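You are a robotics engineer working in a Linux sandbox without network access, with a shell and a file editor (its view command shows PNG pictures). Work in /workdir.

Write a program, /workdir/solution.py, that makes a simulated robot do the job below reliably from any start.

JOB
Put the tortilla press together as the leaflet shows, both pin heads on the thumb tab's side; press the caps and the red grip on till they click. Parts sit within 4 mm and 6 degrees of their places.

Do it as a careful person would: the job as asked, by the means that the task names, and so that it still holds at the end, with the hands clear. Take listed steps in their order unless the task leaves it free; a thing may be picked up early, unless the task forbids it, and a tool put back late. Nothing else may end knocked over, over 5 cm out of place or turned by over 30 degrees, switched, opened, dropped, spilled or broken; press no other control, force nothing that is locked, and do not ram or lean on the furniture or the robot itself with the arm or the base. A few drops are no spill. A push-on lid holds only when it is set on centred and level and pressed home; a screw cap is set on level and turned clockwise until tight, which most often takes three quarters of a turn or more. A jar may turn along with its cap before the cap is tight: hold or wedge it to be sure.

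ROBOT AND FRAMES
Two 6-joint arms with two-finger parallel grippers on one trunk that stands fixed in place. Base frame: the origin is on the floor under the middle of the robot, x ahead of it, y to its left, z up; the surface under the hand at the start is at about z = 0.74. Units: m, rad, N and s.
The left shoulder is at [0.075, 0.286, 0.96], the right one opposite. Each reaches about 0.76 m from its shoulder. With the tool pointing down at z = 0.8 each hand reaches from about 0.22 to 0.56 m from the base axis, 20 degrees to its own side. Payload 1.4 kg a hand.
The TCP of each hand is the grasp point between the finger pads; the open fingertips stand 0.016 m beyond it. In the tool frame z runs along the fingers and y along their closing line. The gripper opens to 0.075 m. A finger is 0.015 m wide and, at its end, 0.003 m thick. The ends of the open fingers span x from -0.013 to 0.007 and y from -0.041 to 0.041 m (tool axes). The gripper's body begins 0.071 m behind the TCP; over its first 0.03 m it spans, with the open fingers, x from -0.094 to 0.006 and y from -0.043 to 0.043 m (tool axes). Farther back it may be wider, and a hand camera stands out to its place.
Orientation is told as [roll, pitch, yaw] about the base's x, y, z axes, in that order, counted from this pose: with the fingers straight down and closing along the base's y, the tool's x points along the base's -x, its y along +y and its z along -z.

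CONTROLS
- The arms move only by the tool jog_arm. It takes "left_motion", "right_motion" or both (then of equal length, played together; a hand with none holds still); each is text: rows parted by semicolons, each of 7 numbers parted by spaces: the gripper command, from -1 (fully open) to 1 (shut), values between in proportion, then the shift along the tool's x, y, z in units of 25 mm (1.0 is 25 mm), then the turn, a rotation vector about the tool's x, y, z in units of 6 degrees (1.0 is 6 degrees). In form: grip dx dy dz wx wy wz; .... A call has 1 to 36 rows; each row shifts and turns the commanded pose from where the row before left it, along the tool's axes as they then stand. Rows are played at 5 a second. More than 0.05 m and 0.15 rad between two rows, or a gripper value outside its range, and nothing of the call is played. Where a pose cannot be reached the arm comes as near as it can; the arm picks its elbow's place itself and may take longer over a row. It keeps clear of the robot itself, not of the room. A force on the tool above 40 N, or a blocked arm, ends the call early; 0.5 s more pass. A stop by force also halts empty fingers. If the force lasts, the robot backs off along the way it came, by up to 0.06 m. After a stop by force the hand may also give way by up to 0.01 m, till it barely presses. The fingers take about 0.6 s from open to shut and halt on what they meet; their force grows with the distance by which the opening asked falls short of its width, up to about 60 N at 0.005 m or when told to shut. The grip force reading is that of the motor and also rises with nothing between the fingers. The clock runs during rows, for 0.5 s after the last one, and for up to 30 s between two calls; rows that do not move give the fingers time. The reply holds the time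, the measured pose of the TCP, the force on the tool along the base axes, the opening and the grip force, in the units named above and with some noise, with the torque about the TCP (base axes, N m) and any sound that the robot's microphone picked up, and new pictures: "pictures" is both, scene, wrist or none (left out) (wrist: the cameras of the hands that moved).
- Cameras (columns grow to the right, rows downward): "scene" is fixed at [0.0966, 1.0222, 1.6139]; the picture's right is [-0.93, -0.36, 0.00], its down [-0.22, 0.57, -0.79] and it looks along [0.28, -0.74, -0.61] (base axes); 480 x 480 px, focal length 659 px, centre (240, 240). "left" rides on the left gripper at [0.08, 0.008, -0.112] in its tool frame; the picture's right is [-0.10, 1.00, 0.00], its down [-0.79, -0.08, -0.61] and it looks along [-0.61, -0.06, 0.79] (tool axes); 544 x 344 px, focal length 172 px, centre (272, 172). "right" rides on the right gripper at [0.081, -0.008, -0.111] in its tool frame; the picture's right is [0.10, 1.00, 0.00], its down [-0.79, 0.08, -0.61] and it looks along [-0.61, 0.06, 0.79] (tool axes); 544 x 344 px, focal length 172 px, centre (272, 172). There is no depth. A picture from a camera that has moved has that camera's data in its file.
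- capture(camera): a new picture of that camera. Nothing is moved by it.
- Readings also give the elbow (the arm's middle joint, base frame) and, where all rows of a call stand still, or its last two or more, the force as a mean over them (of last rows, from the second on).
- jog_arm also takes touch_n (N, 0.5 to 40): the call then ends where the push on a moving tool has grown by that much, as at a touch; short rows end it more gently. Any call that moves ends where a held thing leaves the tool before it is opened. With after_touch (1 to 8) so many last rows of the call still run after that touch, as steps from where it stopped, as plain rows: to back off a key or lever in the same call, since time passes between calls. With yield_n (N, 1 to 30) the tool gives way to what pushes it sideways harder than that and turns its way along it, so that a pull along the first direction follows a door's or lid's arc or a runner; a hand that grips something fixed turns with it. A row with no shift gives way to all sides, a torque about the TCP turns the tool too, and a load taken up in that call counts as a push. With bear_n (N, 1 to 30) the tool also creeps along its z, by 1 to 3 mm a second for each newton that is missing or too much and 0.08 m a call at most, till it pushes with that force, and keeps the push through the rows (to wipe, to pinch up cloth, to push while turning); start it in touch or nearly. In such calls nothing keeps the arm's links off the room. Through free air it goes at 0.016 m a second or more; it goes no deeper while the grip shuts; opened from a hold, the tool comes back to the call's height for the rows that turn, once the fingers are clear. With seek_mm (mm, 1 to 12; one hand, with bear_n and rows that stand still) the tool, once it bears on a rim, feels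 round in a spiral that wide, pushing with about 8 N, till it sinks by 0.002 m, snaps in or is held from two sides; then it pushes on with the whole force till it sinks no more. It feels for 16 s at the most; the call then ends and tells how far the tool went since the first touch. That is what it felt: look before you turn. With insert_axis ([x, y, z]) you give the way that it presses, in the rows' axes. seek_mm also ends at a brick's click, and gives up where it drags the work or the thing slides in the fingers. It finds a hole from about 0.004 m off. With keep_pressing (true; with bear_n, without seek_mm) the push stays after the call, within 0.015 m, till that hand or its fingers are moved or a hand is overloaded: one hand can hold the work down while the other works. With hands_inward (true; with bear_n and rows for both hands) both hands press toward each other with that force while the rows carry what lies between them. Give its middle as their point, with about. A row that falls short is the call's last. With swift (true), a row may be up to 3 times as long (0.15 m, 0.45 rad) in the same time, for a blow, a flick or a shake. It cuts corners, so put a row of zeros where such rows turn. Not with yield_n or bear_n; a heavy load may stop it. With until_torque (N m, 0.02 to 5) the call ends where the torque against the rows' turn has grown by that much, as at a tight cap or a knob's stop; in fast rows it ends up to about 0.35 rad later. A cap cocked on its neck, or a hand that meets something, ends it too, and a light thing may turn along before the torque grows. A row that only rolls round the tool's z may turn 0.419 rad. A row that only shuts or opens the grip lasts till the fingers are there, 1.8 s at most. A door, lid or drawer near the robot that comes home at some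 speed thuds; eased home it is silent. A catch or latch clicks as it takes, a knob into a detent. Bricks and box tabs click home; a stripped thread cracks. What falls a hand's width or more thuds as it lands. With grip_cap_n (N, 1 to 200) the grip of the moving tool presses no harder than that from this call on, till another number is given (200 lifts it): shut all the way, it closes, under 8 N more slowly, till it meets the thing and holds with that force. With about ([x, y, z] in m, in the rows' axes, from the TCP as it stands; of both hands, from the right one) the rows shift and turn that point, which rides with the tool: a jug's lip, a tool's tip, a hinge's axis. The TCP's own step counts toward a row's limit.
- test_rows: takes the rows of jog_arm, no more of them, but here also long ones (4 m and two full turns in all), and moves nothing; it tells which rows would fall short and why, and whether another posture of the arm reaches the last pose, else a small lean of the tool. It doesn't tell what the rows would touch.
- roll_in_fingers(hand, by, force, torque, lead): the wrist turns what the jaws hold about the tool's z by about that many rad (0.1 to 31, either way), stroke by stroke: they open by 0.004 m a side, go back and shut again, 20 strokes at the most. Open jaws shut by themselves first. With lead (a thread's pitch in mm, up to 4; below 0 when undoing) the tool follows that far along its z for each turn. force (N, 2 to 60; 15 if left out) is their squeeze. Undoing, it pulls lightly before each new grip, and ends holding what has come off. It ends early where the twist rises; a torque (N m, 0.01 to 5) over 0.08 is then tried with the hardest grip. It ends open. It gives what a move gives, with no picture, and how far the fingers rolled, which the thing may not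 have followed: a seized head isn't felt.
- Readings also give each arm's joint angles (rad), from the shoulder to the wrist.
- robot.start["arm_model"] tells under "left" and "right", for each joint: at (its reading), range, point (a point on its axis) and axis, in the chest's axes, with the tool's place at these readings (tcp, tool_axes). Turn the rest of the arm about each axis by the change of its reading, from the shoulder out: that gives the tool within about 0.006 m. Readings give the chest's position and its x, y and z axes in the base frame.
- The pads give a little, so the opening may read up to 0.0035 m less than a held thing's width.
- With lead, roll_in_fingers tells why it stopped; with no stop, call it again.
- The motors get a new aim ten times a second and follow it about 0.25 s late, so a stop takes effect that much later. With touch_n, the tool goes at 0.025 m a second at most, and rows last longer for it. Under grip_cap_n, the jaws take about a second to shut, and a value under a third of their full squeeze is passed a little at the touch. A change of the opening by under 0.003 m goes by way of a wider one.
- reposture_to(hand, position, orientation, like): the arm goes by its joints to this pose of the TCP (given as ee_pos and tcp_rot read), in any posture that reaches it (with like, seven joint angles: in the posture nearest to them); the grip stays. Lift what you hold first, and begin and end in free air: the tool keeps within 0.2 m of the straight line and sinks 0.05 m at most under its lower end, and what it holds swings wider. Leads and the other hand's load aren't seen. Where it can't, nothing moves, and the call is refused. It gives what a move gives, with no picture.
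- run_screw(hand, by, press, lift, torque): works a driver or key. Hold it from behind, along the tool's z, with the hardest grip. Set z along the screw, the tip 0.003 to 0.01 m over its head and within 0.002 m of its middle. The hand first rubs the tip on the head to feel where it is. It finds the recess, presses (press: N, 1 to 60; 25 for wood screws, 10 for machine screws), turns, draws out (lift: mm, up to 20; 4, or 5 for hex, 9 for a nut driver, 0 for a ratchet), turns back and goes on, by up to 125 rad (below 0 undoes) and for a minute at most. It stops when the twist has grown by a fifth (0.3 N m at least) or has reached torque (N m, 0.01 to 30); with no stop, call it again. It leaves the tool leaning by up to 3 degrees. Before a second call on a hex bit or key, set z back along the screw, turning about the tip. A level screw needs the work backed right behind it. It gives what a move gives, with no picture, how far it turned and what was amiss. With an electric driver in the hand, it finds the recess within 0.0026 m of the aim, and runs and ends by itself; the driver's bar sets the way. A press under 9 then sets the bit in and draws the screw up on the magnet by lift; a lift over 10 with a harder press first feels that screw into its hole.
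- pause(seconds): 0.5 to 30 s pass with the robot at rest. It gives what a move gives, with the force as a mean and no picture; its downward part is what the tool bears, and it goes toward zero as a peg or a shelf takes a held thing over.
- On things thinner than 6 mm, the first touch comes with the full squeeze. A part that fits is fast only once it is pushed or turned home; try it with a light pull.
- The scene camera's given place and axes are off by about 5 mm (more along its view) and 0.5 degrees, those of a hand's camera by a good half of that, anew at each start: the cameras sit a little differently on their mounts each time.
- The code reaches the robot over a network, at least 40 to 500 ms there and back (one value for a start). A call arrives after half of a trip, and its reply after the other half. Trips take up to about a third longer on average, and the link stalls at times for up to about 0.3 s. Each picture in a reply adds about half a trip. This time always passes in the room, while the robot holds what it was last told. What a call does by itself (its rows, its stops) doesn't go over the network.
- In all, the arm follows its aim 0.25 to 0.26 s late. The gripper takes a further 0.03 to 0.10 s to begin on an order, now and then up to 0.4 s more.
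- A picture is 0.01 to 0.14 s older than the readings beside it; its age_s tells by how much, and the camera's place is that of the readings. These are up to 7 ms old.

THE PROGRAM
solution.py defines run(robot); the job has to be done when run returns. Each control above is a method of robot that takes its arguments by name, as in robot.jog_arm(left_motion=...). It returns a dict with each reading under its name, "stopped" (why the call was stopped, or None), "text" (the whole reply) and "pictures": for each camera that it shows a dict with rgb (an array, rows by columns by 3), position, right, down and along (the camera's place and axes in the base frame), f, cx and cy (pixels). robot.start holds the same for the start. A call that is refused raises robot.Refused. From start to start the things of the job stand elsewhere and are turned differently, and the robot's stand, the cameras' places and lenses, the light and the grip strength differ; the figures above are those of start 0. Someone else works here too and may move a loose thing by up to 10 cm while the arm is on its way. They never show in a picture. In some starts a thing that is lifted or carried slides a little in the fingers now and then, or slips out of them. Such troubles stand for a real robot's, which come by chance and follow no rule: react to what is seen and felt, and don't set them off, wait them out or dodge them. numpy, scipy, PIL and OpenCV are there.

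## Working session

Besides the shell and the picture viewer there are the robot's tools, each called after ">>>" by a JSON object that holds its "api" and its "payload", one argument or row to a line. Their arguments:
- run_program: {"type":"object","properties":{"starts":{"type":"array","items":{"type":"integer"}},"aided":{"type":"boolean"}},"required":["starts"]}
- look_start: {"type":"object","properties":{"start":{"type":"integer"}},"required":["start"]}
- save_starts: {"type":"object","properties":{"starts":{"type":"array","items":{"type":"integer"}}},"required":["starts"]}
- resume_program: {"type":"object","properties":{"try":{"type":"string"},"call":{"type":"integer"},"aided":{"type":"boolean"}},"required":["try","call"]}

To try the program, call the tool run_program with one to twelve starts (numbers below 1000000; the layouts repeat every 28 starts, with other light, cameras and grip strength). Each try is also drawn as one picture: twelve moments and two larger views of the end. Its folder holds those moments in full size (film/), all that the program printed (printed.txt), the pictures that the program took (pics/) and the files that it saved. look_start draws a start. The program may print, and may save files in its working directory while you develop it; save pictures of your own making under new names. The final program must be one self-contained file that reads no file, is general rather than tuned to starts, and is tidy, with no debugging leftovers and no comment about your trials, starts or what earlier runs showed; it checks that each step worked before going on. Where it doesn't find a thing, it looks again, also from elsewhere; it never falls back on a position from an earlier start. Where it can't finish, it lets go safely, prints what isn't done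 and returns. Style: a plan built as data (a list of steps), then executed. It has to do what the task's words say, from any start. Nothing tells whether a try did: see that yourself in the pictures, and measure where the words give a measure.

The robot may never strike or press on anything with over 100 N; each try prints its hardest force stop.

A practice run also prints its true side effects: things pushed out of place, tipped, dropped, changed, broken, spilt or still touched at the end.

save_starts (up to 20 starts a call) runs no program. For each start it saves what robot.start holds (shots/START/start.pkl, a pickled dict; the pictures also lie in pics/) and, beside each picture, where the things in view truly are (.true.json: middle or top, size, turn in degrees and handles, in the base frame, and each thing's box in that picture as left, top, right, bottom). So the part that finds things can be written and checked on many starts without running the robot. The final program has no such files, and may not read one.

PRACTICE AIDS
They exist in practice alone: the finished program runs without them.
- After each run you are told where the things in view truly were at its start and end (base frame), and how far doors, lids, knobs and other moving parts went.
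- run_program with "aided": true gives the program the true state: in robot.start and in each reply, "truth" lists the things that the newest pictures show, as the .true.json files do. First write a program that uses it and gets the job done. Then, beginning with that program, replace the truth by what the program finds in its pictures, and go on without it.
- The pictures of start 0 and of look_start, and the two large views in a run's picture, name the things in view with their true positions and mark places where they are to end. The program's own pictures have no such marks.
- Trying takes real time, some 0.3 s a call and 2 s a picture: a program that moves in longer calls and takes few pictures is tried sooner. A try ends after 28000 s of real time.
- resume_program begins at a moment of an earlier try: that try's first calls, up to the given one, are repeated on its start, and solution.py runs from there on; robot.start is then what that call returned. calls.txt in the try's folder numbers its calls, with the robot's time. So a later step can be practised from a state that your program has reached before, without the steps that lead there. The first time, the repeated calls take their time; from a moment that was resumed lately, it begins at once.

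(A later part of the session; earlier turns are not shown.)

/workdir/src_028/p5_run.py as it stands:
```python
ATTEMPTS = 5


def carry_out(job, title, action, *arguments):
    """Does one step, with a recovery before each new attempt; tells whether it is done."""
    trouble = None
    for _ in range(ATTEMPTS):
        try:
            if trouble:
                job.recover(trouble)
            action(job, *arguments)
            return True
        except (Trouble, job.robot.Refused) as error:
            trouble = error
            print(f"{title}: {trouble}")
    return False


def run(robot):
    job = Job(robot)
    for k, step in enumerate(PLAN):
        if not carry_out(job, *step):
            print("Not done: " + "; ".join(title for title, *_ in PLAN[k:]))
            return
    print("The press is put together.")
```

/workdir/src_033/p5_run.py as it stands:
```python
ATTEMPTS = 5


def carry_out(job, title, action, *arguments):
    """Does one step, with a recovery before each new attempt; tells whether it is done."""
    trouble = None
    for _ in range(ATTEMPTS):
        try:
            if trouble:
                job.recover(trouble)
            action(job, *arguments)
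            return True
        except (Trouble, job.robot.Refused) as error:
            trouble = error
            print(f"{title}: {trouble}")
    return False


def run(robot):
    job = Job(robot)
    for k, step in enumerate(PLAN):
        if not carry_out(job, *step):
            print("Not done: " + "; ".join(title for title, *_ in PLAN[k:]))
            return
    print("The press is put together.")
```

```bash
cd /workdir && cat src/p5_run.py && cat src/p2_vision.py
```

```text
Step = namedtuple("Step", "name title action parts")
PLAN = [
    Step("survey", "find the parts", Job.survey, []),
    Step("base", "draw the base within reach", Job.draw_base, ["base"]),
    Step("lid", "lay the lid into the low fork", Job.seat, ["lid"]),
    Step("far pin", "push the far pin through from the thumb tab's side", Job.fit_pin, ["far pin", "lid"]),
    Step("far cap", "press the far cap on", Job.fit_cap, ["far cap", "far pin"]),
    Step("lever", "lay the lever into the tall fork", Job.seat, ["lever"]),
    Step("near pin", "push the near pin through from the thumb tab's side", Job.fit_pin, ["near pin", "lever"]),
    Step("near cap", "press the near cap on", Job.fit_cap, ["near cap", "near pin"]),
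    Step("grip", "press the red grip on", Job.fit_grip, ["grip"]),
    Step("clear", "take the hands clear", Job.clear_hands, []),
]
ATTEMPTS = 7


def steps_left(job):
    return [step for step in PLAN if step.name not in job.done]


def run(robot):
    job, step, trouble, failures = Job(robot), PLAN[0], None, Counter()
    while steps_left(job) and failures[step.name] < ATTEMPTS:
        try:
            if trouble:
                job.recover(trouble, start_anew=failures[step.name] % 3 == 0)
            step, trouble = steps_left(job)[0], None
            step.action(job, *step.parts)
            job.done.add(step.name)
        except (Trouble, robot.Refused) as error:
            trouble = error
            failures[step.name] += 1
            print(f"{step.title}: {trouble}")
    if not steps_left(job):
        print("The press is put together.")
        return
    print("Not done: " + "; ".join(step.title for step in steps_left(job)))
    try:
        job.give_up(trouble)
    except (Trouble, robot.Refused) as error:
        print(f"The hands are not clear: {error}")


# ---------------------------------------------------------------- pictures

class Picture:
    """One camera picture with the edge and colour maps that the fits read."""

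    def __init__(self, camera, data):
        self.camera, self.rgb, self.f = camera, data["rgb"], data["f"]
        self.centre = np.array([data["cx"], data["cy"]]) - 0.5
        self.size = np.array(self.rgb.shape[1::-1])
        axes = Rotation.from_matrix(np.c_[data["right"], data["down"], data["along"]]).as_matrix()
        self.given_pose = pose(data["position"], axes)
        self.smooth = cv2.GaussianBlur(self.rgb.astype(np.float32), (0, 0), 0.5)
        self.maps = {}

    def project(self, points):
        return points[..., :2] / np.maximum(points[..., 2:], 1e-3) * self.f + self.centre

    def shows(self, points):
        at = self.project(points)
        return (points[..., 2] > 0.02) & (at > 3).all(-1) & (at < self.size - 4).all(-1)

    def cell(self, at):
        """Row and column of the pixels nearest to these places."""
        at = np.clip(np.rint(at).astype(int), 0, self.size - 1)
        return at[..., 1], at[..., 0]

    def edgelets(self, points, spans):
        """Place, normal and length in the picture of short edge pieces given in the camera's frame."""
        at = self.project(points)
        run = self.project(points + spans) - at
        length = norm(run) + 1e-9
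        return at, np.c_[-run[:, 1], run[:, 0]] / length[:, None], np.minimum(length, 5)

    def edge_map(self, spread):
        """For each of twelve directions, how near (within `spread` pixels) an edge of it lies."""
        if not self.maps.get(0):
            log = cv2.GaussianBlur(np.log(self.smooth + 20), (0, 0), 0.7)
            gx, gy = cv2.Sobel(log, -1, 1, 0, scale=1 / 8), cv2.Sobel(log, -1, 0, 1, scale=1 / 8)
            a, b = (gx * gx - gy * gy).mean(2), 2 * (gx * gy).mean(2)
            angle, steep = 0.5 * np.arctan2(b, a), np.sqrt(np.hypot(a, b))
            X, Y = np.meshgrid(*(np.arange(n, dtype=np.float32) for n in self.size))
            near = {k: cv2.remap(steep, X + k * np.cos(angle), Y + k * np.sin(angle), cv2.INTER_LINEAR) for k in (-2, -1, 1, 2)}
            peak = (steep - np.minimum(near[2], near[-2])).clip(0) * (steep >= np.maximum(near[1], near[-1]))
            edge = peak ** 2 / (peak ** 2 + 0.012 ** 2)
            self.maps[0] = [(edge * np.exp(-(np.sin(angle - k * np.pi / 12) / 0.27) ** 2)).astype(np.float32) for k in range(12)]
        if spread not in self.maps:
            disc = cv2.getStructuringElement(cv2.MORPH_ELLIPSE, (2 * spread + 1,) * 2)
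            self.maps[spread] = np.array([cv2.GaussianBlur(cv2.dilate(m, disc), (0, 0), 0.8 * spread) for m in self.maps[0]])
        return self.maps[spread]

    def edge_score(self, at, normals, spread):
        direction = np.rint(np.arctan2(normals[:, 1], normals[:, 0]) * 12 / np.pi).astype(int) % 12
        return self.edge_map(spread)[(direction, *self.cell(at))].mean(-1)

    def colour_map(self, colour):
        if colour not in self.maps:
            pixels = self.smooth[::4, ::4].reshape(-1, 3) + 1
            pale = pixels[(pixels.min(1) > 0.55 * pixels.max(1)) & (pixels.sum(1) > np.median(pixels.sum(1)))]
            white = np.median(pale, 0) if len(pale) > 50 else np.full(3, 190.0)
            r, g, b = np.moveaxis((self.smooth + 2) / white, 2, 0)
            yellow = cv2.GaussianBlur((2 * g - r - b) / (r + g + b + 0.3), (0, 0), 0.8).clip(0, 0.25)
            around = cv2.medianBlur((1000 * yellow).astype(np.uint8), 51).clip(25, 70) / 1000
            self.maps.update(red=(g < 0.55 * r) & (b > 0.7 * g) & (r > 0.25), black=(r < 0.42) & (g < 0.42) & (b > 0.65 * r),
                             brass=cv2.dilate((yellow - around - 0.015) / 0.04, np.ones((3, 3))).clip(0, 1))
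        return self.maps[colour]

    def nearest_edges(self, at, normals, tolerance):
        """How far along its normal each place lies from the likeliest edge, and how clear that edge is."""
        s = np.arange(-3 * tolerance - 1.5, 3 * tolerance + 1.6, 0.5)
        profile = 0
        for k in (-1, 0, 1):
            q = (at + k * normals[:, ::-1] * [1, -1])[:, None] + normals[:, None] * s[:, None]
            profile = profile + cv2.remap(self.smooth, q.astype(np.float32), None, cv2.INTER_CUBIC,
                                          borderMode=cv2.BORDER_REPLICATE) / 3
        steep = np.sqrt((((profile[:, 2:] - profile[:, :-2]) / (profile.mean(1, keepdims=True) + 20)) ** 2).mean(2))
        a, b, c = steep[:, :-2], steep[:, 1:-1], steep[:, 2:]
        is_peak = (b > a) & (b >= c)
        offset = np.where(is_peak, s[2:-2] + 0.25 * (a - c) / np.minimum(a - 2 * b + c, -1e-9), 0)
        clear = is_peak * b ** 2 / (b ** 2 + 0.02 ** 2)
        merit = clear * (b / steep.max(1, keepdims=True).clip(1e-6)) ** 0.7 * np.exp(-0.5 * (offset / (1.5 * tolerance)) ** 2)
        best = np.arange(len(at)), merit.argmax(1)
        return offset[best], clear[best]

    def motion(self, A, points):
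        """How the pictures of a thing's points move with a twist of the thing; A is its pose in the camera."""
        seen = apply(A, points)
        rate = np.zeros((len(points), 2, 3))
        rate[:, 0, 0] = rate[:, 1, 1] = 1
        rate[:, :, 2] = -seen[:, :2] / seen[:, 2:]
        rate = (rate * (self.f / seen[:, 2])[:, None, None]) @ A[:3, :3]
        return np.concatenate([rate, np.cross(points[:, None], rate)], 2)

    def edge_equations(self, A, points, spans, tolerance):
        """Normal equations for the twist that lays a thing's edges on the picture's, and the share that matches."""
        seen = apply(A, points)
        at, normals, length = self.edgelets(seen, spans @ A[:3, :3].T)
        blur = np.hypot(0.75, 0.35 * MM * self.f / seen[:, 2].clip(0.04))
        offset, clear = self.nearest_edges(at, normals, tolerance * np.median(blur) / 0.8)
        J = np.einsum("ni,nij->nj", normals, self.motion(A, points))
        weight = 0.3 * length * clear / blur ** 2 / (1 + (offset / (blur * tolerance)) ** 2) ** 2
        match = np.average(clear * np.exp(-0.5 * (offset / blur) ** 2), weights=length)
        return J.T @ (J * weight[:, None]), J.T @ (weight * offset), match


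def nominal_mount(hand):
    vector = {"left": [-0.4965, -0.5476, 1.602], "right": [-0.5334, -0.484, 1.4157]}[hand]
    return pose([0.08, 0.008 * SIDE[hand], -0.1113], turn(vector))


def true_mount(picture, gap):
    """The camera's pose in the tool's frame, from the outline of the fingers; None if it does not show."""
    points, spans = [], []
    for outline in (FINGER_BACK, FINGER_FRONT):
        for side in (-1, 1):
            P = finger_points(outline, side, gap)
            for a, b in zip(P, P[1:]):
                points += [a + (b - a) * t for t in (0.1, 0.3, 0.5, 0.7, 0.9)]
                spans += [(b - a) / 5] * 5
    points, spans, nominal = np.array(points), np.array(spans), inv(nominal_mount(picture.camera))
    at, normals, _ = picture.edgelets(apply(nominal, points), spans @ nominal[:3, :3].T)
    grid = np.stack(np.meshgrid(*[np.arange(-8, 9) * MM] * 3), -1).reshape(-1, 3)
    score = picture.edge_score(at + np.einsum("nij,gj->gni", picture.motion(nominal, points)[:, :, :3], grid), normals, 1)
    x = np.r_[grid[np.argmax(score - (norm(grid) / 0.03) ** 2)], 0, 0, 0]
    prior = np.diag(1 / np.array([3 * MM] * 3 + [0.2 * DEG] * 3) ** 2)
    for tolerance in (1.5, 1, 1, 1):
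        H, b, match = picture.edge_equations(nominal @ twist(x), points, spans, tolerance)
        x += np.linalg.solve(H + prior, b - prior @ x)
    return inv(nominal @ twist(x)) if match > 0.7 else None


# ---------------------------------------------------------------- what is known of the world

def spread_of(x, y, z, roll, pitch, yaw):
    """The root of a pose's covariance, from deviations in mm and degrees."""
    return np.diag([x * MM, y * MM, z * MM, roll * DEG, pitch * DEG, yaw * DEG])


def fading(A, B):
    """The share of a hand's own pose error that stays the same from one pose to another."""
    way = twist_of(inv(A) @ B)
    return np.exp(-(norm(way[:3]) / 0.35) ** 2 - (norm(way[3:]) / 1.2) ** 2)


class Frame:
    """A pose, given in its parent's frame, with six places in the filter's state for its error."""

    def __init__(self, index, shape=None):
        self.slot, self.shape = slice(6 * index, 6 * index + 6), shape
        self.local, self.parent, self.known, self.freedom = np.eye(4), None, False, np.zeros((6, 6))


class World:
    """A Kalman filter over the poses of the things, the hands and the joints' offsets."""

    FIT_SPREAD = spread_of(0.15, 0.15, 0.15, 0.1, 0.1, 0.1)
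    HAND_SPREAD = spread_of(4, 4, 4, 0.9, 0.9, 0.9)
    GOOD_MATCH = 0.45

    def __init__(self, things):
        names = [*HANDS, *(hand + " joints" for hand in HANDS), *things]
        self.frames = {name: Frame(i, SHAPES[things[name]] if name in things else None) for i, name in enumerate(names)}
        self.things = list(things)
        self.x, self.P = np.zeros(6 * len(names)), np.zeros((6 * len(names),) * 2)
        self.mount = {hand: nominal_mount(hand) for hand in HANDS}
        self.joint_map, self.gripper, self.last_seen, self.usual = {}, {}, {}, {}
        self.rng = np.random.default_rng(0)
        for hand in HANDS:
            self.loosen(hand, self.HAND_SPREAD)
            self.loosen(hand + " joints", np.diag([0.7, 2, 3, 3.5, 1.5, 1.7]) * DEG)

    def loosen(self, name, spread):
        slot = self.frames[name].slot
        self.P[slot, slot] += spread @ spread.T

    def put(self, name, T, spread, parent=None):
        """Sets a thing's pose (given in the room) anew; the spread also tells how it may move there later."""
        frame = self.frames[name]
        frame.local, frame.parent, frame.known = inv(self.pose(parent)) @ T if parent else T, parent, True
        self.x[frame.slot] = self.P[frame.slot] = self.P[:, frame.slot] = 0
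        frame.freedom = spread
        self.loosen(name, spread)

    def knows(self, name):
        frame = self.frames[name]
        return frame.known and (frame.parent not in self.things or self.knows(frame.parent))

    def middle(self, name):
        return apply(self.pose(name), self.frames[name].shape.middle)

    def hand_moved(self, hand, reading, joint_map, gap):
        self.frames[hand].local, self.joint_map[hand], self.gripper[hand] = reading, joint_map, hand_solids(gap)
        self.last_seen.setdefault(hand, reading)

    def catch_up(self):
        """The part of a hand's error that joint offsets do not explain fades with the way that it has gone."""
        for hand in HANDS:
            frame, before = self.frames[hand], self.last_seen[hand]
            keep, play = fading(before, frame.local), min(1.0, norm(before[:3, 3] - frame.local[:3, 3]) / 0.001)
            self.x[frame.slot] *= keep
            self.P[frame.slot] *= keep
            self.P[:, frame.slot] *= keep
            self.loosen(hand, self.HAND_SPREAD * np.sqrt(1 - keep ** 2 + 0.15 * play ** 2))
            self.last_seen[hand] = frame.local

    def error(self, name):
        frame = self.frames[name]
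        if name not in HANDS:
            return self.x[frame.slot]
        offsets = self.x[self.frames[name + " joints"].slot]
        return self.x[frame.slot] * fading(self.last_seen[name], frame.local) + self.joint_map[name] @ offsets

    def pose(self, name, within=None):
        frame = self.frames[name]
        T = frame.local @ twist(self.error(name))
        T = self.pose(frame.parent) @ T if frame.parent else T
        return inv(self.pose(within)) @ T if within else T

    def camera(self, hand):
        return self.pose(hand) @ self.mount[hand]

    def sway(self, name):
        """How a frame's pose moves with the state, as a twist in the room's axes."""
        frame, A = self.frames[name], adjoint(self.pose(name))
        J = self.sway(frame.parent) if frame.parent else np.zeros((6, len(self.x)))
        J[:, frame.slot] += A
        if name in HANDS:
            J[:, self.frames[name + " joints"].slot] += A @ self.joint_map[name]
        return J

    def relative_sway(self, name, other):
        return adjoint(inv(self.pose(name))) @ (self.sway(name) - self.sway(other))

    def assume(self, rate, error, deviation):
        """Takes as measured that a figure, which moves with the state at this rate, is zero."""
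        gain = self.P @ rate / (rate @ self.P @ rate + deviation ** 2)
        self.x, self.P = self.x - gain * error, self.P - np.outer(gain, rate @ self.P)

    def solids(self):
        hands = [(hand, self.gripper[hand]) for hand in HANDS]
        return hands + [(name, self.frames[name].shape.solids) for name in self.things if self.knows(name)]

    def unhidden(self, picture, name, points, inner=False):
        """Which of a thing's points nothing known hides from the camera; the thing itself does not hide inner ones."""
        camera, T = self.camera(picture.camera), self.pose(name)
        i = np.flatnonzero(picture.shows(apply(inv(camera) @ T, points)))
        for other, solids in self.solids():
            if not (inner and other == name):
                into = inv(self.pose(other))
                i = i[~hidden_by(solids, apply(into, camera[:3, 3]), apply(into @ T, points[i]))]
        return i

    def in_view(self, picture, name):
        """The edge points of a thing that the camera sees, and their spans."""
        shape = self.frames[name].shape
        i = shape.edges_facing(apply(inv(self.pose(name)), self.camera(picture.camera)[:3, 3]))
        i = i[self.unhidden(picture, name, shape.points[i])]
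        return shape.points[i], shape.spans[i]

    def _views(self, picture, names):
        """For each thing of which enough is in view: its edge points, their spans and their length in pixels."""
        views = {}
        for name in names:
            points, spans = self.in_view(picture, name)
            A = inv(self.camera(picture.camera)) @ self.pose(name)
            length = picture.edgelets(apply(A, points), spans @ A[:3, :3].T)[2]
            if length.sum() > 16:
                views[name] = points, spans, length
        return views

    def _rough_fit(self, picture, names, prior_state):
        """Searches the few directions of the state that move the edges most, from coarse to fine."""
        views = self._views(picture, names)
        if not views:
            return
        values, vectors = np.linalg.eigh(self.P)
        root = vectors * np.sqrt(values.clip(0))
        share = min(1.0, 220 / sum(len(points) for points, _, _ in views.values()))
        parts = []
        for name, (points, spans, length) in views.items():
            i = self.rng.choice(len(points), max(6, int(share * len(points))), p=length / length.sum())
            A = inv(self.camera(picture.camera)) @ self.pose(name)
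            parts.append((*picture.edgelets(apply(A, points[i]), spans[i] @ A[:3, :3].T)[:2],
                          picture.motion(A, points[i]) @ self.relative_sway(name, picture.camera)))
        at, normals, motion = map(np.concatenate, zip(*parts))
        _, size, modes = np.linalg.svd((motion @ root).reshape(2 * len(at), -1) / np.sqrt(len(at)), full_matrices=False)
        if size[0] < 0.8:
            return
        size, modes = size[:8].clip(1e-3), root @ modes[:8].T
        at, motion = at + motion @ (prior_state - self.x), (motion @ modes).reshape(2 * len(at), -1)
        tries = self.rng.normal(size=(3000 if size[0] > 4 else 600, len(size))) * 1.2
        for spread in [s for s in (8, 8, 5, 5, 3, 3, 2, 2, 1, 1, 1) if s <= max(1, 0.6 * size[0])]:
            score = picture.edge_score(at + (tries @ motion.T).reshape(len(tries), -1, 2), normals, spread)
            best = tries[np.argsort(0.004 * (tries ** 2).sum(1) - score)[:50]]
            a, b, c = best[self.rng.integers(0, 50, (3, 800))]
            tries = np.r_[best, a + 0.5 * (b - c) + self.rng.normal(size=a.shape) * np.minimum(0.4 * spread / size, 0.3)]
        self.x = prior_state + modes @ best[0]

    def _fine_fit(self, pictures, names, prior_state, tolerances):
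        """The iterated Kalman update; gives the matching share of each thing's edges in each picture, and the covariance."""
        views, matches, gain = [], {}, self.P
        for k, tolerance in enumerate(tolerances):
            if k in (0, 2):
                views = [(picture, *view) for picture in pictures for view in self._views(picture, names[picture]).items()]
            information, pull, matches = np.zeros_like(self.P), np.zeros_like(self.x), {}
            for picture, name, (points, spans, _) in views:
                A = inv(self.camera(picture.camera)) @ self.pose(name)
                H, b, matches[picture, name] = picture.edge_equations(A, points, spans, tolerance)
                J = self.relative_sway(name, picture.camera)
                soften = J.T @ np.linalg.inv(np.eye(6) + H @ self.FIT_SPREAD ** 2)
                information += soften @ H @ J
                pull += soften @ b
            gain = np.linalg.solve(np.eye(len(self.x)) + self.P @ information, self.P)
            self.x = prior_state + gain @ (pull + information @ (self.x - prior_state))
        return matches, (gain + gain.T) / 2

    def _fit_one(self, picture, names):
        """Updates the state from those of the things that match a picture; gives the match of each in view."""
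        prior_state, result = self.x.copy(), {}
        while names:
            for _ in range(2):
                self._rough_fit(picture, names, prior_state)
            matches, P = self._fine_fit([picture], {picture: names}, prior_state, (2, 1.4, 1, 1))
            result.update(matches)
            if matches and min(matches.values()) >= self.GOOD_MATCH:
                self.P = P
                break
            self.x = prior_state.copy()
            names = [key[1] for key in matches if key != min(matches, key=matches.get)]
        return result

    def fit(self, pictures, names):
        """Fits things to pictures that were taken together, one after the other and then all at once."""
        self.catch_up()
        prior_state, prior_spread, result = self.x.copy(), self.P.copy(), {}
        for picture in pictures:
            result.update(self._fit_one(picture, [name for name in names if self.knows(name)]))
        if len(pictures) > 1:
            good = {picture: [name for name in names if result.get((picture, name), 0) >= self.GOOD_MATCH] for picture in pictures}
            self.P = prior_spread
            matches, self.P = self._fine_fit(pictures, good, prior_state, (1.2, 1))
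            result.update(matches)
        return result

    def company(self, wanted):
        """These things, the parts that are on them, and the loose things that lie near those of them that are loose."""
        loose = [name for name in self.things if self.frames[name].parent is None and name != "base"]
        return [name for name in self.things if name in wanted or self.frames[name].parent in wanted or name in loose
                and any(norm(self.middle(name) - self.middle(other)) < 0.13 for other in wanted if other in loose)]

    def observe(self, pictures, wanted):
        """Fits things, if need be on the guess that they have moved; gives those that should show but do not."""
        self.catch_up()
        before, best = (self.x.copy(), self.P.copy()), None
        expected = {name for picture in pictures for name, view in self._views(picture, wanted).items() if view[2].sum() > 30}
        for doubt, order in ((0, 1), (1.5, -1), (4, 1)):
            self.x, self.P = before[0].copy(), before[1].copy()
            for name in wanted:
                self.loosen(name, doubt * self.frames[name].freedom)
            fitted = {(picture, name): match * min(1, self.colour_share(picture, name) / 0.3)
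                      for (picture, name), match in self.fit(pictures[::order], self.company(wanted)).items()}
            matches = {key: match for key, match in fitted.items() if key[1] in wanted}
            merit = sum(match for match in matches.values() if match >= self.GOOD_MATCH)
            if best is None or merit > best[0] + 0.06:
                best = merit, matches, fitted, self.x, self.P
            if all(match > min(self.usual.get((picture.camera, name), 0.8) - 0.04, 0.8) for (picture, name), match in best[1].items()):
                break
            if doubt and all(match >= self.frames[name].shape.sure for (_, name), match in best[1].items()):
                break
        _, matches, fitted, self.x, self.P = best
        self.usual.update({(picture.camera, name): match for (picture, name), match in matches.items()})
        shown = {name for (_, name), match in fitted.items() if match > max(self.GOOD_MATCH, self.frames[name].shape.sure - 0.1)}
        shown |= {self.frames[name].parent for name in shown if not self.frames[name].shape.colour}
        return [name for name in wanted if name in expected - shown]

    def confirm(self, picture, name, T, spread, parent):
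        """Tells whether a thing shows near a guessed pose; if so, it is known there from now on."""
        self.catch_up()
        frame, before = self.frames[name], (self.x.copy(), self.P.copy())
        self.put(name, T, spread, parent)
        self.usual.pop((picture.camera, name), None)
        self.observe([picture], [name])
        frame.known = self.usual.get((picture.camera, name), 0) > frame.shape.sure
        if not frame.known:
            self.x, self.P = before
        return frame.known

    def _is_free(self, name, middles):
        """For places of a thing's middle, whether no other thing of its kind is known to lie there."""
        shape, free = self.frames[name].shape, np.ones(len(middles), bool)
        for other in self.things:
            if other != name and self.knows(other) and self.frames[other].shape is shape:
                free &= norm(middles[:, None] - apply(self.pose(other), shape.probes)).min(1) > 0.016
        return free

    def _candidates(self, picture, name, height, yaws):
        """The poses lying level below the camera whose edges and colour match the picture best."""
        shape, camera = self.frames[name].shape, self.camera(picture.camera)
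        into, tile, radius, found = inv(camera), 0.1, 0.23 if shape.colour else 0.3, []
        for corner in np.stack(np.meshgrid(*[np.arange(-4, 5) * tile] * 2), -1).reshape(-1, 2):
            middle = np.r_[camera[:2, 3] + corner, height]
            if norm(corner - [0.1, 0]) > radius:
                continue
            steps = np.arange(-tile / 2, tile / 2, 3 * MM if shape.colour else 4 * MM)
            grid = np.stack(np.meshgrid(steps, steps, [0.0]), -1).reshape(-1, 3)
            grid = grid[picture.shows(apply(into, middle + grid))]
            for hand in HANDS:
                back = inv(self.pose(hand))
                grid = grid[~hidden_by(self.gripper[hand], apply(back, camera[:3, 3]), apply(back, middle + grid))]
            for yaw in np.arange(*yaws, min(8 * DEG, 0.01 / shape.length)):
                T = shift(*middle) @ spin(z=yaw)
                A, offsets, bonus = into @ T, grid, 0
                if shape.colour:
                    probes = apply(A, shape.probes) + (grid @ into[:3, :3].T)[:, None]
                    bonus = picture.colour_map(shape.colour)[picture.cell(picture.project(probes))].mean(1)
                    likely = (bonus > 0.4) & self._is_free(name, grid + apply(T, shape.middle))
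                    offsets, bonus = grid[likely], bonus[likely]
                if len(offsets) == 0:
                    continue
                eye = inv(A)[:3, 3]
                i = self.rng.permutation(shape.edges_facing(eye))[:200]
                i = i[~hidden_by(shape.solids, eye, shape.points[i])]
                points = apply(A, shape.points[i])
                normals = picture.edgelets(points, shape.spans[i] @ A[:3, :3].T)[1]
                at = picture.project(points + (offsets @ into[:3, :3].T)[:, None])
                score = picture.edge_score(at, normals, 2) + 0.5 * bonus
                found.append((score.max(), shift(*offsets[score.argmax()]) @ T))
        return [T for _, T in sorted(found, key=lambda item: -item[0])]

    def colour_share(self, picture, name):
        """The share of what is in view of a thing that has its colour."""
        shape, A = self.frames[name].shape, inv(self.camera(picture.camera)) @ self.pose(name)
        probes = shape.probes[self.unhidden(picture, name, shape.probes, inner=True)] if shape.colour else []
        if len(probes) == 0:
            return 1.0
        return picture.colour_map(shape.colour)[picture.cell(picture.project(apply(A, probes)))].mean()

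    def _put_as_seen(self, picture, name, T, spread):
        """Sets a thing's pose so that its place in the picture is known, but not its place in the room."""
        self.put(name, T, spread + spread_of(60, 60, 0, 0, 0, 15))
        motion = picture.motion(inv(self.camera(picture.camera)) @ T, self.frames[name].shape.points[::7]).reshape(-1, 6)
        J = self.relative_sway(name, picture.camera)
        information = J.T @ (motion.T @ motion / len(motion) / 2 ** 2) @ J
        self.P = np.linalg.solve(np.eye(len(self.x)) + self.P @ information, self.P)

    def find(self, picture, name, height, yaws, spread):
        """Searches a picture for a thing that lies at this height, turned between two yaws; tells whether it was found."""
        self.catch_up()
        frame, before, tried, results = self.frames[name], (self.x.copy(), self.P.copy()), [], []
        for T in self._candidates(picture, name, height, yaws):
            if any(norm(twist_of(inv(T) @ other) * [1, 1, 1, 0, 0, 0.05]) < 0.02 for other in tried):
                continue
            tried.append(T)
            self._put_as_seen(picture, name, T, spread)
            match, T_fitted = self.fit([picture], [name]).get((picture, name), 0), self.pose(name)
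            whole = len(self.in_view(picture, name)[0]) / len(frame.shape.edges_facing(
                apply(inv(T_fitted), self.camera(picture.camera)[:3, 3])))
            match *= min(1, whole / 0.5) * min(1, self.colour_share(picture, name) / 0.7)
            results.append((match * self._is_free(name, apply(T_fitted, [frame.shape.middle]))[0], T, self.x, self.P))
            self.x, self.P = before[0].copy(), before[1].copy()
            if len(tried) == 5:
                break
        match, *state = max(results, key=lambda result: result[0], default=[0])
        frame.known, frame.freedom = match > frame.shape.sure, spread
        if frame.known:
            frame.local, self.x, self.P = state
            self.loosen(name, 0.5 * spread)
        return frame.known
```

```bash
cd /workdir && cat src/p1_shapes.py && cat dev/hook.py && cat dev/build.py dev/ln.sh dev/log.sh
```

```text
"""Puts the tortilla press together as its leaflet shows.

Every part has an edge model. A Kalman filter fits these models to the pictures and so keeps the
poses of the parts and the true poses of the hands. The job is a list of steps (PLAN); each step
steers by the pictures, checks its result and tries again where it has to.
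"""
from collections import Counter, namedtuple

import cv2
import numpy as np
from scipy.spatial import ConvexHull
from scipy.spatial.transform import Rotation

MM = 0.001
DEG = np.pi / 180
TABLE = 0.74
UP = np.array([0.0, 0.0, 1.0])
HANDS = ("left", "right")
SIDE = {"left": 1, "right": -1}


class Trouble(Exception):
    """A step did not work as it should."""


class NotSeen(Trouble):
    def __init__(self, name):
        super().__init__(f"the {name} does not show where it was")
        self.name = name


class Slipped(Trouble):
    def __init__(self, hand, name):
        super().__init__(f"the {name} has slipped out of the {hand} hand")
        self.hand, self.name = hand, name


class Askew(Trouble):
    def __init__(self, name):
        super().__init__(f"the {name} has slid in the fingers")


class Stuck(Trouble):
    def __init__(self, name, way):
        super().__init__(f"the {name} sticks {way:.0f} mm before its place")
        self.name, self.way = name, way


class Crowded(Trouble):
    def __init__(self, hand):
        super().__init__(f"the other arm is in the {hand} arm's way")
        self.hand = hand


# ---------------------------------------------------------------- poses

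def turn(vector):
    return Rotation.from_rotvec(vector).as_matrix()


def turn_of(R):
    return Rotation.from_matrix(R).as_rotvec()


def pose(p=(0, 0, 0), R=np.eye(3)):
    T = np.eye(4)
    T[:3, :3], T[:3, 3] = R, p
    return T


def shift(x=0.0, y=0.0, z=0.0):
    return pose((x, y, z))


def spin(x=0.0, y=0.0, z=0.0):
    return pose(R=turn([x, y, z]))


def twist(v):
    return pose(v[:3], turn(v[3:]))


def twist_of(T):
    return np.r_[T[:3, 3], turn_of(T[:3, :3])]


def inv(T):
    return pose(-T[:3, :3].T @ T[:3, 3], T[:3, :3].T)


def apply(T, points):
    return np.asarray(points) @ T[:3, :3].T + T[:3, 3]


def adjoint(T):
    A = np.zeros((6, 6))
    A[:3, :3] = A[3:, 3:] = T[:3, :3]
    A[:3, 3:] = np.cross(T[:3, 3], T[:3, :3].T).T
    return A


def between(A, B, t):
    return A @ twist(t * twist_of(inv(A) @ B))


def heading(T):
    return np.arctan2(T[1, 0], T[0, 0])


def norm(v):
    return np.linalg.norm(v, axis=-1)


FINGERS_DOWN = spin(y=np.pi)


def tool_turn(roll, pitch, yaw):
    return spin(z=yaw) @ spin(y=pitch) @ spin(x=roll) @ FINGERS_DOWN


def mm(x=0.0, y=0.0, z=0.0):
    return shift(x * MM, y * MM, z * MM)


def degrees(x=0.0, y=0.0, z=0.0):
    return spin(x * DEG, y * DEG, z * DEG)


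def tool_at(x, y, z, roll=0.0, pitch=0.0, yaw=0.0):
    """A pose of the tool, in mm and degrees."""
    return mm(x, y, z) @ tool_turn(roll * DEG, pitch * DEG, yaw * DEG)


def levelled(T):
    return shift(*T[:3, 3]) @ spin(z=heading(T))


# ---------------------------------------------------------------- shapes (in mm)

def circle(radius, n, centre=(0, 0)):
    a = np.arange(n) * 2 * np.pi / n
    return np.c_[np.cos(a), np.sin(a)] * radius + centre


def oblong(u0, u1, v0, v1, rounding=0):
    """A rectangle whose corners, counted from (u1, v1) anticlockwise, may be rounded."""
    outline = []
    corners = ((u1, v1, 1, 1), (u0, v1, -1, 1), (u0, v0, -1, -1), (u1, v0, 1, -1))
    for k, ((u, v, su, sv), r) in enumerate(zip(corners, np.broadcast_to(rounding, 4))):
        a = (k + np.linspace(0, 1, 5 if r else 1)) * np.pi / 2
        outline.append(np.c_[u + r * (np.cos(a) - su), v + r * (np.sin(a) - sv)])
    return np.vstack(outline)


def lift_out(axis, outline, level):
    order = {"x": [2, 0, 1], "y": [0, 2, 1], "z": [0, 1, 2]}[axis]
    return np.c_[outline, np.full(len(outline), float(level))][:, order]


def prism(axis, outline, low, high, yaw=0, sharp=(True, True)):
    """A convex outline drawn out along an axis: its edges and its bounding planes.

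    An edge is (start, end, normal of one face, normal of the other, whether it shows as a crease).
    """
    outline = np.asarray(outline, float)
    R = turn([0, 0, yaw * DEG])
    run = np.roll(outline, -1, 0) - outline
    N = lift_out(axis, np.c_[run[:, 1], -run[:, 0]] / norm(run)[:, None], 0) @ R.T
    along = lift_out(axis, [[0, 0]], 1)[0] @ R.T
    A, B = (lift_out(axis, outline, level) @ R.T * MM for level in (low, high))
    edges = []
    for i in range(len(outline)):
        edges += [(A[i - 1], A[i], N[i - 1], -along, sharp[0]), (B[i - 1], B[i], N[i - 1], along, sharp[1]),
                  (A[i], B[i], N[i - 1], N[i], N[i - 1] @ N[i] < 0.8)]
    return edges, [np.r_[np.c_[N, (N * A).sum(1)], [[*along, high * MM], [*-along, -low * MM]]]]


def mouth(radius, centre, y, facing):
    """The rim of a bore along y."""
    P = lift_out("y", circle(radius, 16, centre), y) * MM
    normal = np.array([0.0, facing, 0.0])
    return [(P[i - 1], P[i], normal, normal, True) for i in range(16)], []


def hidden_by(solids, eye, points):
    rays, hidden = points - eye, np.zeros(len(points), bool)
    for s in solids:
        rate = rays @ s[:, :3].T
        t = (s[:, 3] - 0.2 * MM - s[:, :3] @ eye) / np.where(np.abs(rate) < 1e-12, 1e-12, rate)
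        hidden |= np.where(rate < 0, t, 0).max(1).clip(0) < np.where(rate >= 0, t, 1).min(1).clip(max=1)
    return hidden


class Shape:
    """Points along the edges of a thing, its solids, the match that proves it, and where its colour must show."""

    def __init__(self, pieces, step, sure, colour=None, probes=()):
        a, b, n1, n2, crease = map(np.array, zip(*[e for edges, _ in pieces for e in edges]))
        self.solids = [s for _, solids in pieces for s in solids]
        length = norm(b - a)
        count = np.maximum(1, np.round(length / (step * MM))).astype(int)
        i = np.repeat(np.arange(len(a)), count)
        t = np.concatenate([(np.arange(c) + 0.5) / c for c in count])
        self.points, self.spans = a[i] + (b - a)[i] * t[:, None], ((b - a) / count[:, None])[i]
        self.n1, self.n2, self.crease = n1[i], n2[i], crease[i]
        self.sure, self.colour, self.probes = sure, colour, np.array(probes, float) * MM
        self.middle, self.length = self.points.mean(0), np.ptp(self.points, axis=0).max()

    def edges_facing(self, eye):
        view = eye - self.points
        view /= norm(view)[:, None]
        f1, f2 = (view * self.n1).sum(1), (view * self.n2).sum(1)
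        return np.flatnonzero(((f1 > 0) != (f2 > 0)) | (self.crease & (f1 > 0.08) & (f2 > 0.08)))


# The base's frame lies on the table under the plate's middle; x runs to the lid's hinge, y to the caps.
EAR_IN, EAR_OUT = 21.2, 30.7
HINGE, PIVOT = (97.6, 30.0), (-97.1, 56.4)


def base_shape():
    pieces = [prism("z", circle(80, 96), 10.6, 19.5), prism("z", oblong(-113.1, 114.5, -EAR_OUT, EAR_OUT), 8.4, 16.3),
              prism("z", oblong(110.8, 114.5, -EAR_IN, EAR_IN), 16.3, 27.3)]
    for low, high in ((-EAR_OUT, -EAR_IN), (EAR_IN, EAR_OUT)):
        for x0, x1, top, hole in ((-113.1, -81.2, 71.2, PIVOT), (82, 114.5, 44.7, HINGE)):
            pieces += [prism("y", oblong(x0, x1, 16.3, top, [6.6, 6.6, 0, 0]), low, high),
                       mouth(4.5, hole, low, -1), mouth(4.5, hole, high, 1)]
    return Shape(pieces, 2, 0.6)


def lid_shape():
    knuckle = np.r_[oblong(77, 108.8, 0, 21.4, 5.5)[:9], [(72.5, 7), (72.5, 0.6)], oblong(77, 108.8, 0, 21.4, 5.5)[15:]]
    pieces = [prism("z", circle(80, 96), 0.6, 7.3), prism("y", knuckle, -20.3, 20.3),
              prism("y", [(77, 7.3), (77, 15.5), (41.8, 24.7), (-64.2, 24.7), (-74.2, 7.3)], -7.3, 7.3),
              prism("z", oblong(79, 99.8, -11, 11, [6, 0, 0, 6]), 2.5, 7.3, yaw=-125)]
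    pieces += [prism("z", oblong(12, 72.5, -1.5, 1.5), 7.3, 8.5, yaw=a, sharp=(False, False))
               for a in (-135, -90, -45, 45, 90, 135)]
    return Shape(pieces + [mouth(4.4, (97.2, 9.9), s * 20.3, s) for s in (-1, 1)], 2, 0.58)


def lever_shape():
    pieces = [prism("y", oblong(-12, 12, -11, 11, 5.5), -20.3, 20.3), prism("x", oblong(-7.5, 7.5, -10.1, 5.2), 12, 140.2),
              prism("x", circle(5.4, 24, (0, -1.2)), 140.2, 194.4)]
    return Shape(pieces + [mouth(4.3, (0, 0), s * 20.3, s) for s in (-1, 1)], 1.5, 0.63)


# The small parts lie along y: a pin from its head, a cap and the grip from their open ends.
SHAPES = {
    "base": base_shape(), "lid": lid_shape(), "lever": lever_shape(),
    "pin": Shape([prism("y", circle(8.9, 24), 0, 12), prism("y", circle(3.9, 16), 12, 85.6, sharp=(True, False))],
                 1, 0.5, "brass", [(x, y, 0) for x in (-6, 6) for y in (3, 9)] + [(0, y, 0) for y in range(17, 85, 11)]),
    "cap": Shape([prism("y", circle(8.8, 24), 0, 15, sharp=(False, False))],
                 1, 0.7, "black", [(x, y, 0) for x in (-4, 4) for y in (4, 12)]),
    "grip": Shape([prism("y", circle(10.8, 24), 0, 67, sharp=(True, False)), mouth(6.3, (0, 0), 0, -1)],
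                  1, 0.65, "red", [(x, y, 0) for x in (-5, 5) for y in (6, 25, 45, 62)]),
}

# A finger in the tool's frame, as (x, distance from its inner face, z).
FINGER_BACK = [(5, 3.9, 14), (5, 4.7, 10), (5, 6.6, 0), (5, 8.6, -10), (5, 12.7, -20), (5, 17, -30), (5, 21, -40), (5, 24.5, -50)]
FINGER_FRONT = [(-3, 0, 14), (-8.5, 0, 8), (-14, 0, 2), (-18.5, 0, -4.6), (-27, 0, -17.6), (-35, 0, -29.7)]


def finger_points(points, side, gap):
    return np.array(points, float) * [MM, side * MM, MM] + [0, side * gap / 2, 0]


def hand_solids(gap):
    """Convex solids that cover the gripper, with a little to spare."""
    tip = [(7, -3.5, 17), (-5, -3.5, 16), (7, 5, 17), (-5, 5, 16)]
    knee = [(8, -3.5, -10), (-24, -3.5, -10), (8, 10, -10), (-24, 4, -10)]
    root = [(8, -3.5, -72), (-62, -3.5, -72), (8, 33, -72), (8, 28, -52), (-62, 8, -72)]
    hulls = [finger_points(part, side, gap) for side in (-1, 1) for part in (tip + knee, knee + root)]
    for x0, x1, y, z0, z1 in ((-94, 8, 44, -105, -64), (-76, -12, 32, -200, -105)):
        hulls.append(np.array([(x, s * y, z) for x in (x0, x1) for s in (-1, 1) for z in (z0, z1)]) * MM)
    return [ConvexHull(points).equations * [1, 1, 1, -1] for points in hulls]


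import pickle,os,json,sys,time,traceback
np.set_printoptions(linewidth=220,suppress=True,precision=1)
exec(open('/workdir/dev/dbg.py').read())
LOG=open('dev.txt','w',buffering=1)
def say(*a): print(*a,file=LOG)
def show(T): return '%s %s'%(T[:3,3]*1000,np.degrees(Rotation.from_matrix(T[:3,:3]).as_euler('xyz')))
ATTEMPTS=5;T_END=time.time()+3300
CUR=[None];QUIET=[0];START=[None];JOB=[None];SAVE_OV=True
class Counted:
    def __init__(s,robot,n=0): s.r=robot;s.start=robot.start;s.Refused=robot.Refused;s.n=n;s.truth=None
    def __getattr__(s,k):
        def f(**kw):
            if time.time()>T_END: raise SystemExit('time')
            s.n+=1;o=getattr(s.r,k)(**kw);s.last=o
            extra=[l for l in o['text'].split('\n') if l and not l.startswith(('time_s','left_','right_','chest','left joints','right joints'))]
            if k!='capture' and (extra or not QUIET[0]):
                hs=[h for h in HANDS if h+'_motion' in kw or kw.get('hand')==h]
                say(s.n,k[:4],*['%s p%s gap %.1f F%s'%(h[0],np.array(o[h+'_ee_pos'])*1000,o[h+'_finger_gap']*1000,o[h+'_ft_force']) for h in hs],*extra)
            if k=='capture' and 'heard' in o['text']: say(s.n,'capture',o['text'])
            return o
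        return f
def logged(self,pictures,r,T0,tag):
    C=[twist_of(inv(T)@self.pose(p.camera)) for T,p in zip(T0,pictures)]
    def rel(n):
        f=self.frames[n]
        if n in PLACES and self.knows('base') and norm(self.pose(n,'base')[:3,3]-PLACES[n][:3,3])<0.1:
            A=inv(PLACES[n])@self.pose(n,'base')
            if n in KNUCKLES: A=inv(KNUCKLES[n].hole)@A@KNUCKLES[n].hole
            else: p=pose(WAYS[THINGS[n]].point);A=inv(p)@A@p
            return '~'+show(A)+(' H'+show(self.pose(n,f.parent)) if f.parent in HANDS else '')
        return ('H' if f.parent in HANDS else '')+show(self.pose(n,f.parent))
    say('  ',CUR[0].n,tag,*['%s%.1f/%.1f'%(p.camera[0],norm(c[:3])*1000,norm(c[3:])/DEG) for p,c in zip(pictures,C)],' | '.join('%s %s %s'%(n,'/'.join(('%.2f'%self.usual.get((p.camera,n),0) if (p,n) in KEYS else '-') for p in pictures) if tag=='look' else q,rel(n)) for n,q in r.items()),'x%d'%NFIT[0])
    rec('look',CUR[0].n,[p.camera for p in pictures],{n:self.pose(n) for n in [*HANDS,*self.things] if n in HANDS or self.knows(n)})
    for picture in pictures*SAVE_OV: os.makedirs('ov',exist_ok=True);cv2.imwrite('ov/%04d_%s.jpg'%(CUR[0].n,picture.camera),overlay(self,picture)[:,:,::-1],[1,85])
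_observe=World.observe
NFIT=[0];_fit=World.fit
KEYS=set()
def fit(self,*a): NFIT[0]+=1;r=_fit(self,*a);KEYS.update(r);return r
World.fit=fit
RECF=open('rec.pkl','wb')
def rec(*a): pickle.dump(a,RECF);RECF.flush()
_play=Rig.play
def play(self,hand,aims):
    a=self.arms[hand];q0,a0=a.q.copy(),a.aim.copy()
    try: return _play(self,hand,aims)
    finally: rec('play',CUR[0].n,hand,a0,q0,np.array(aims),a.q.copy(),a.reading,a.gap)
Rig.play=play
TIME=[0.]
def observe(self,pictures,wanted):
    NFIT[0]=0;KEYS.clear();t=time.process_time();T0=[self.pose(p.camera) for p in pictures];r=_observe(self,pictures,wanted);TIME[0]+=time.process_time()-t;logged(self,pictures,{n:0 for n in wanted},T0,'look');return r
World.observe=observe
_find=World.find
def find(self,picture,name,*a,**k):
    T0=[self.pose(picture.camera)];r=_find(self,picture,name,*a,**k);logged(self,[picture],{name:r},T0,'find');return r
World.find=find
_trim=Rig.trim
def trim(self,hand,goal,tolerance,point=(0,0,0),**k):
    QUIET[0]=1;n=CUR[0].n;m=self.miss(hand,goal,point)
    try: _trim(self,hand,goal,tolerance,point,**k)
    finally: QUIET[0]=0
    say('   trim %d calls %.1f -> %.1f'%(CUR[0].n-n,m,self.miss(hand,goal,point)),CUR[0].last.get(hand+'_ft_force'))
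Rig.trim=trim
def traced(cls,name):
    f=getattr(cls,name)
    def g(self,*a,**k):
        say('>',name,*[x for x in a if isinstance(x,(str,int,float))]);r=f(self,*a,**k)
        if r is not None and name in('steer','feed'): say("<",name,round(float(r),1))
        return r
    setattr(cls,name,g)
for n in 'enter_fork line_up grasp release withdraw enter feed drag press_on push_pin hand_over recover steer put_back search'.split(): traced(Job,n)
def save(g,tag):
    w=g.world
    d=dict(n=g.robot.n,frames={k:{a:b for a,b in f.__dict__.items() if a not in('shape','slot')} for k,f in w.frames.items()},x=w.x,P=w.P,mount=w.mount,seen=w.last_seen,usual=w.usual,arms={h:a.__dict__ for h,a in g.arms.items()},
           job={k:v if k!='held' else {h:tuple(x) for h,x in v.items()} for k,v in g.__dict__.items() if k not in('robot','world','arms')},start=START[0])
    pickle.dump(d,open('state_%s.pkl'%tag,'wb'));say('== saved',tag,'call',g.robot.n)
def begin(robot,resume=None):
    if not resume:
        START[0]=robot.start;CUR[0]=Counted(robot);return Job(CUR[0])
    d=pickle.load(open(resume,'rb'));c=CUR[0]=Counted(robot,d['n']);now=robot.start;c.start=START[0]=d['start'];g=Job(c);w=g.world
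    d['arms']={h:{**a,'motors':a.get('motors',a['q'])} for h,a in d['arms'].items()}
    for k,v in d['frames'].items(): w.frames[k].__dict__.update(v)
    w.x,w.P,w.mount=d['x'],d['P'],d['mount'];g.__dict__.update(d['job']);g.held={h:Hold(*x) for h,x in g.held.items()}
    for h in HANDS: g.arms[h].__dict__.update(d['arms'][h])
    w.last_seen=d['seen'];w.usual=d['usual']
    if 'left_ee_pos' in now: g.take(now)
    else:
        for h in HANDS: g.moved(h)
    return g
_print=print
def print(*a,**k):
    _print(*a,**k)
    if not k: _print('!!',CUR[0].n,*a,file=LOG)
_Job,_run=Job,run
def wrapped(k,step):
    def action(job,*a):
        say('=====',k,step.title);n=job.robot.n;step.action(job,*a)
        job.done.add(step.name);job.play('left',[job.arms['left'].aim]);save(job,k+1);_print('%d:%d/%.0fs'%(k,job.robot.n-n,time.time()-T0),end=' ')
    return step._replace(action=action)
PLAN=[wrapped(k,s) for k,s in enumerate(PLAN)][:LAST]
def run(robot):
    global Job,T0
    T0=time.time();job=begin(robot,RESUME);Job=lambda r:job
    if os.path.exists('/workdir/dev/fault.py') and FAULT: exec(open('/workdir/dev/fault.py').read(),globals())
    try: _run(robot)
    except SystemExit: _print('dev time limit')
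    except Exception: say(traceback.format_exc());raise
"""build.py [final] | [last [resume.pkl|- [fault]]]"""
import sys,glob
a=sys.argv[1:];s=''.join(open(p).read() for p in sorted(glob.glob('/workdir/src/p[1-5]_*.py')))
if a!=['final']:
    s+='\nLAST,RESUME,FAULT=%s,%r,%r\n'%(a[0] if a else 99,a[1] if a[1:] and a[1]!='-' else None,a[2] if a[2:] else None)+open('/workdir/dev/hook.py').read()
open('/workdir/solution.py','w').write(s)
#!/bin/bash
# ln.sh run from_line to_line [j]
sed -n "$2,$3p" /workdir/runs/$1/dev.txt | { if [ -z "$4" ]; then grep -v '^[0-9]* jog_.*\]$'; else cat; fi; } | sed 's/ \+/ /g;s/\[ /[/g;s/ \]/]/g;s/ look / /;s/-0\.\([] ]\)/0\1/g;s/\([0-9]\)\.\([] ]\)/\1\2/g' | { if [ -z "$FULL" ]; then sed 's/| base \([0-9./-]*\) \[\([^ ]* [^ ]*\) [^]]*\] \[[^ ]* [^ ]* \([^]]*\)\]/| B \1 \2 \3/'; else cat; fi; } | cut -c1-230
#!/bin/bash
# log.sh run from_step to_step [j]  (j keeps jog lines)
awk -v a="===== $2 " -v b="===== $3 " 'index($0,b)==1{p=0} index($0,a)==1{p=1} p' /workdir/runs/$1/dev.txt | { if [ -z "$4" ]; then grep -v '^[0-9]* jog_.*\]$'; else cat; fi; } | sed 's/ \+/ /g;s/\[ /[/g;s/ \]/]/g;s/ look / /;s/-0\.\([] ]\)/0\1/g;s/\([0-9]\)\.\([] ]\)/\1\2/g' | { if [ -z "$FULL" ]; then sed 's/| base \([0-9./]*\) \[\([^ ]* [^ ]*\) [^]]*\] \[[^ ]* [^ ]* \([^]]*\)\]/| B \1 \2 \3/'; else cat; fi; } | cut -c1-230
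```

```bash
cd /workdir && ls runs | tail -12; grep -n '!!\|=====\|> press_on' runs/037_start600018/dev.txt | head -40; grep -n '!!\|=====\|> press_on' runs/037_start500016/dev.txt | head -30;  grep -n '!!\|=====\|> press_on' runs/037_start1012/dev.txt | head -40
```

```text
036_start130
036_start131
036_start132
036_start133
036_start134
036_start136
037_start1012
037_start2013
037_start30014
037_start40015
037_start500016
037_start600018
1:===== 0 find the parts
16:===== 1 draw the base within reach
49:===== 2 lay the lid into the low fork
109:===== 3 push the far pin through from the thumb tab's side
209:===== 4 press the far cap on
290:> press_on far cap
345:!! 323 press the far cap on: the far cap does not click
359:===== 4 press the far cap on
408:> press_on far cap
481:!! 487 press the far cap on: the far cap sticks 177 mm before its place
496:===== 4 press the far cap on
545:> press_on far cap
618:!! 652 press the far cap on: the far cap sticks 175 mm before its place
645:===== 4 press the far cap on
666:!! 713 press the far cap on: the fingers do not get round the far cap
672:===== 4 press the far cap on
693:!! 754 press the far cap on: the fingers do not get round the far cap
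694:!! 754 Not done: press the far cap on; lay the lever into the tall fork; push the near pin through from the thumb tab's side; press the near cap on; press the red grip on; take the hands clear
1:===== 0 find the parts
16:===== 1 draw the base within reach
49:===== 2 lay the lid into the low fork
113:===== 3 push the far pin through from the thumb tab's side
213:===== 4 press the far cap on
297:> press_on far cap
350:===== 5 lay the lever into the tall fork
403:===== 6 push the near pin through from the thumb tab's side
513:===== 7 press the near cap on
589:> press_on near cap
642:!! 631 press the near cap on: the left hand was held back on its way
659:===== 7 press the near cap on
697:!! 680 press the near cap on: the right hand does not reach there
706:===== 7 press the near cap on
711:!! 689 press the near cap on: the right hand was held back on its way
717:!! 691 press the near cap on: the right hand does not reach there
723:!! 693 press the near cap on: the right hand does not reach there
724:!! 693 Not done: press the near cap on; press the red grip on; take the hands clear
730:!! 695 The hands are not clear: the right hand does not reach there
1:===== 0 find the parts
16:===== 1 draw the base within reach
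51:===== 2 lay the lid into the low fork
91:!! 72 lay the lid into the low fork: the lid's knuckle rests on the fork
97:===== 2 lay the lid into the low fork
134:===== 3 push the far pin through from the thumb tab's side
248:!! 267 push the far pin through from the thumb tab's side: the far pin sticks 74 mm before its place
256:===== 3 push the far pin through from the thumb tab's side
351:===== 4 press the far cap on
438:> press_on far cap
495:===== 5 lay the lever into the tall fork
537:!! 565 lay the lever into the tall fork: the lever has slid in the fingers
555:===== 5 lay the lever into the tall fork
582:!! 596 lay the lever into the tall fork: the lever has slid in the fingers
600:===== 5 lay the lever into the tall fork
656:===== 6 push the near pin through from the thumb tab's side
758:===== 7 press the near cap on
849:> press_on near cap
915:!! 936 press the near cap on: the near cap does not click
929:===== 7 press the near cap on
980:> press_on near cap
1058:!! 1107 press the near cap on: the near cap sticks 68 mm before its place
1072:===== 7 press the near cap on
1107:> press_on near cap
1185:!! 1254 press the near cap on: the near cap sticks 78 mm before its place
1211:===== 7 press the near cap on
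1232:!! 1314 press the near cap on: the fingers do not get round the near cap
1238:===== 7 press the near cap on
1259:!! 1355 press the near cap on: the fingers do not get round the near cap
1260:!! 1355 Not done: press the near cap on; press the red grip on; take the hands clear
```

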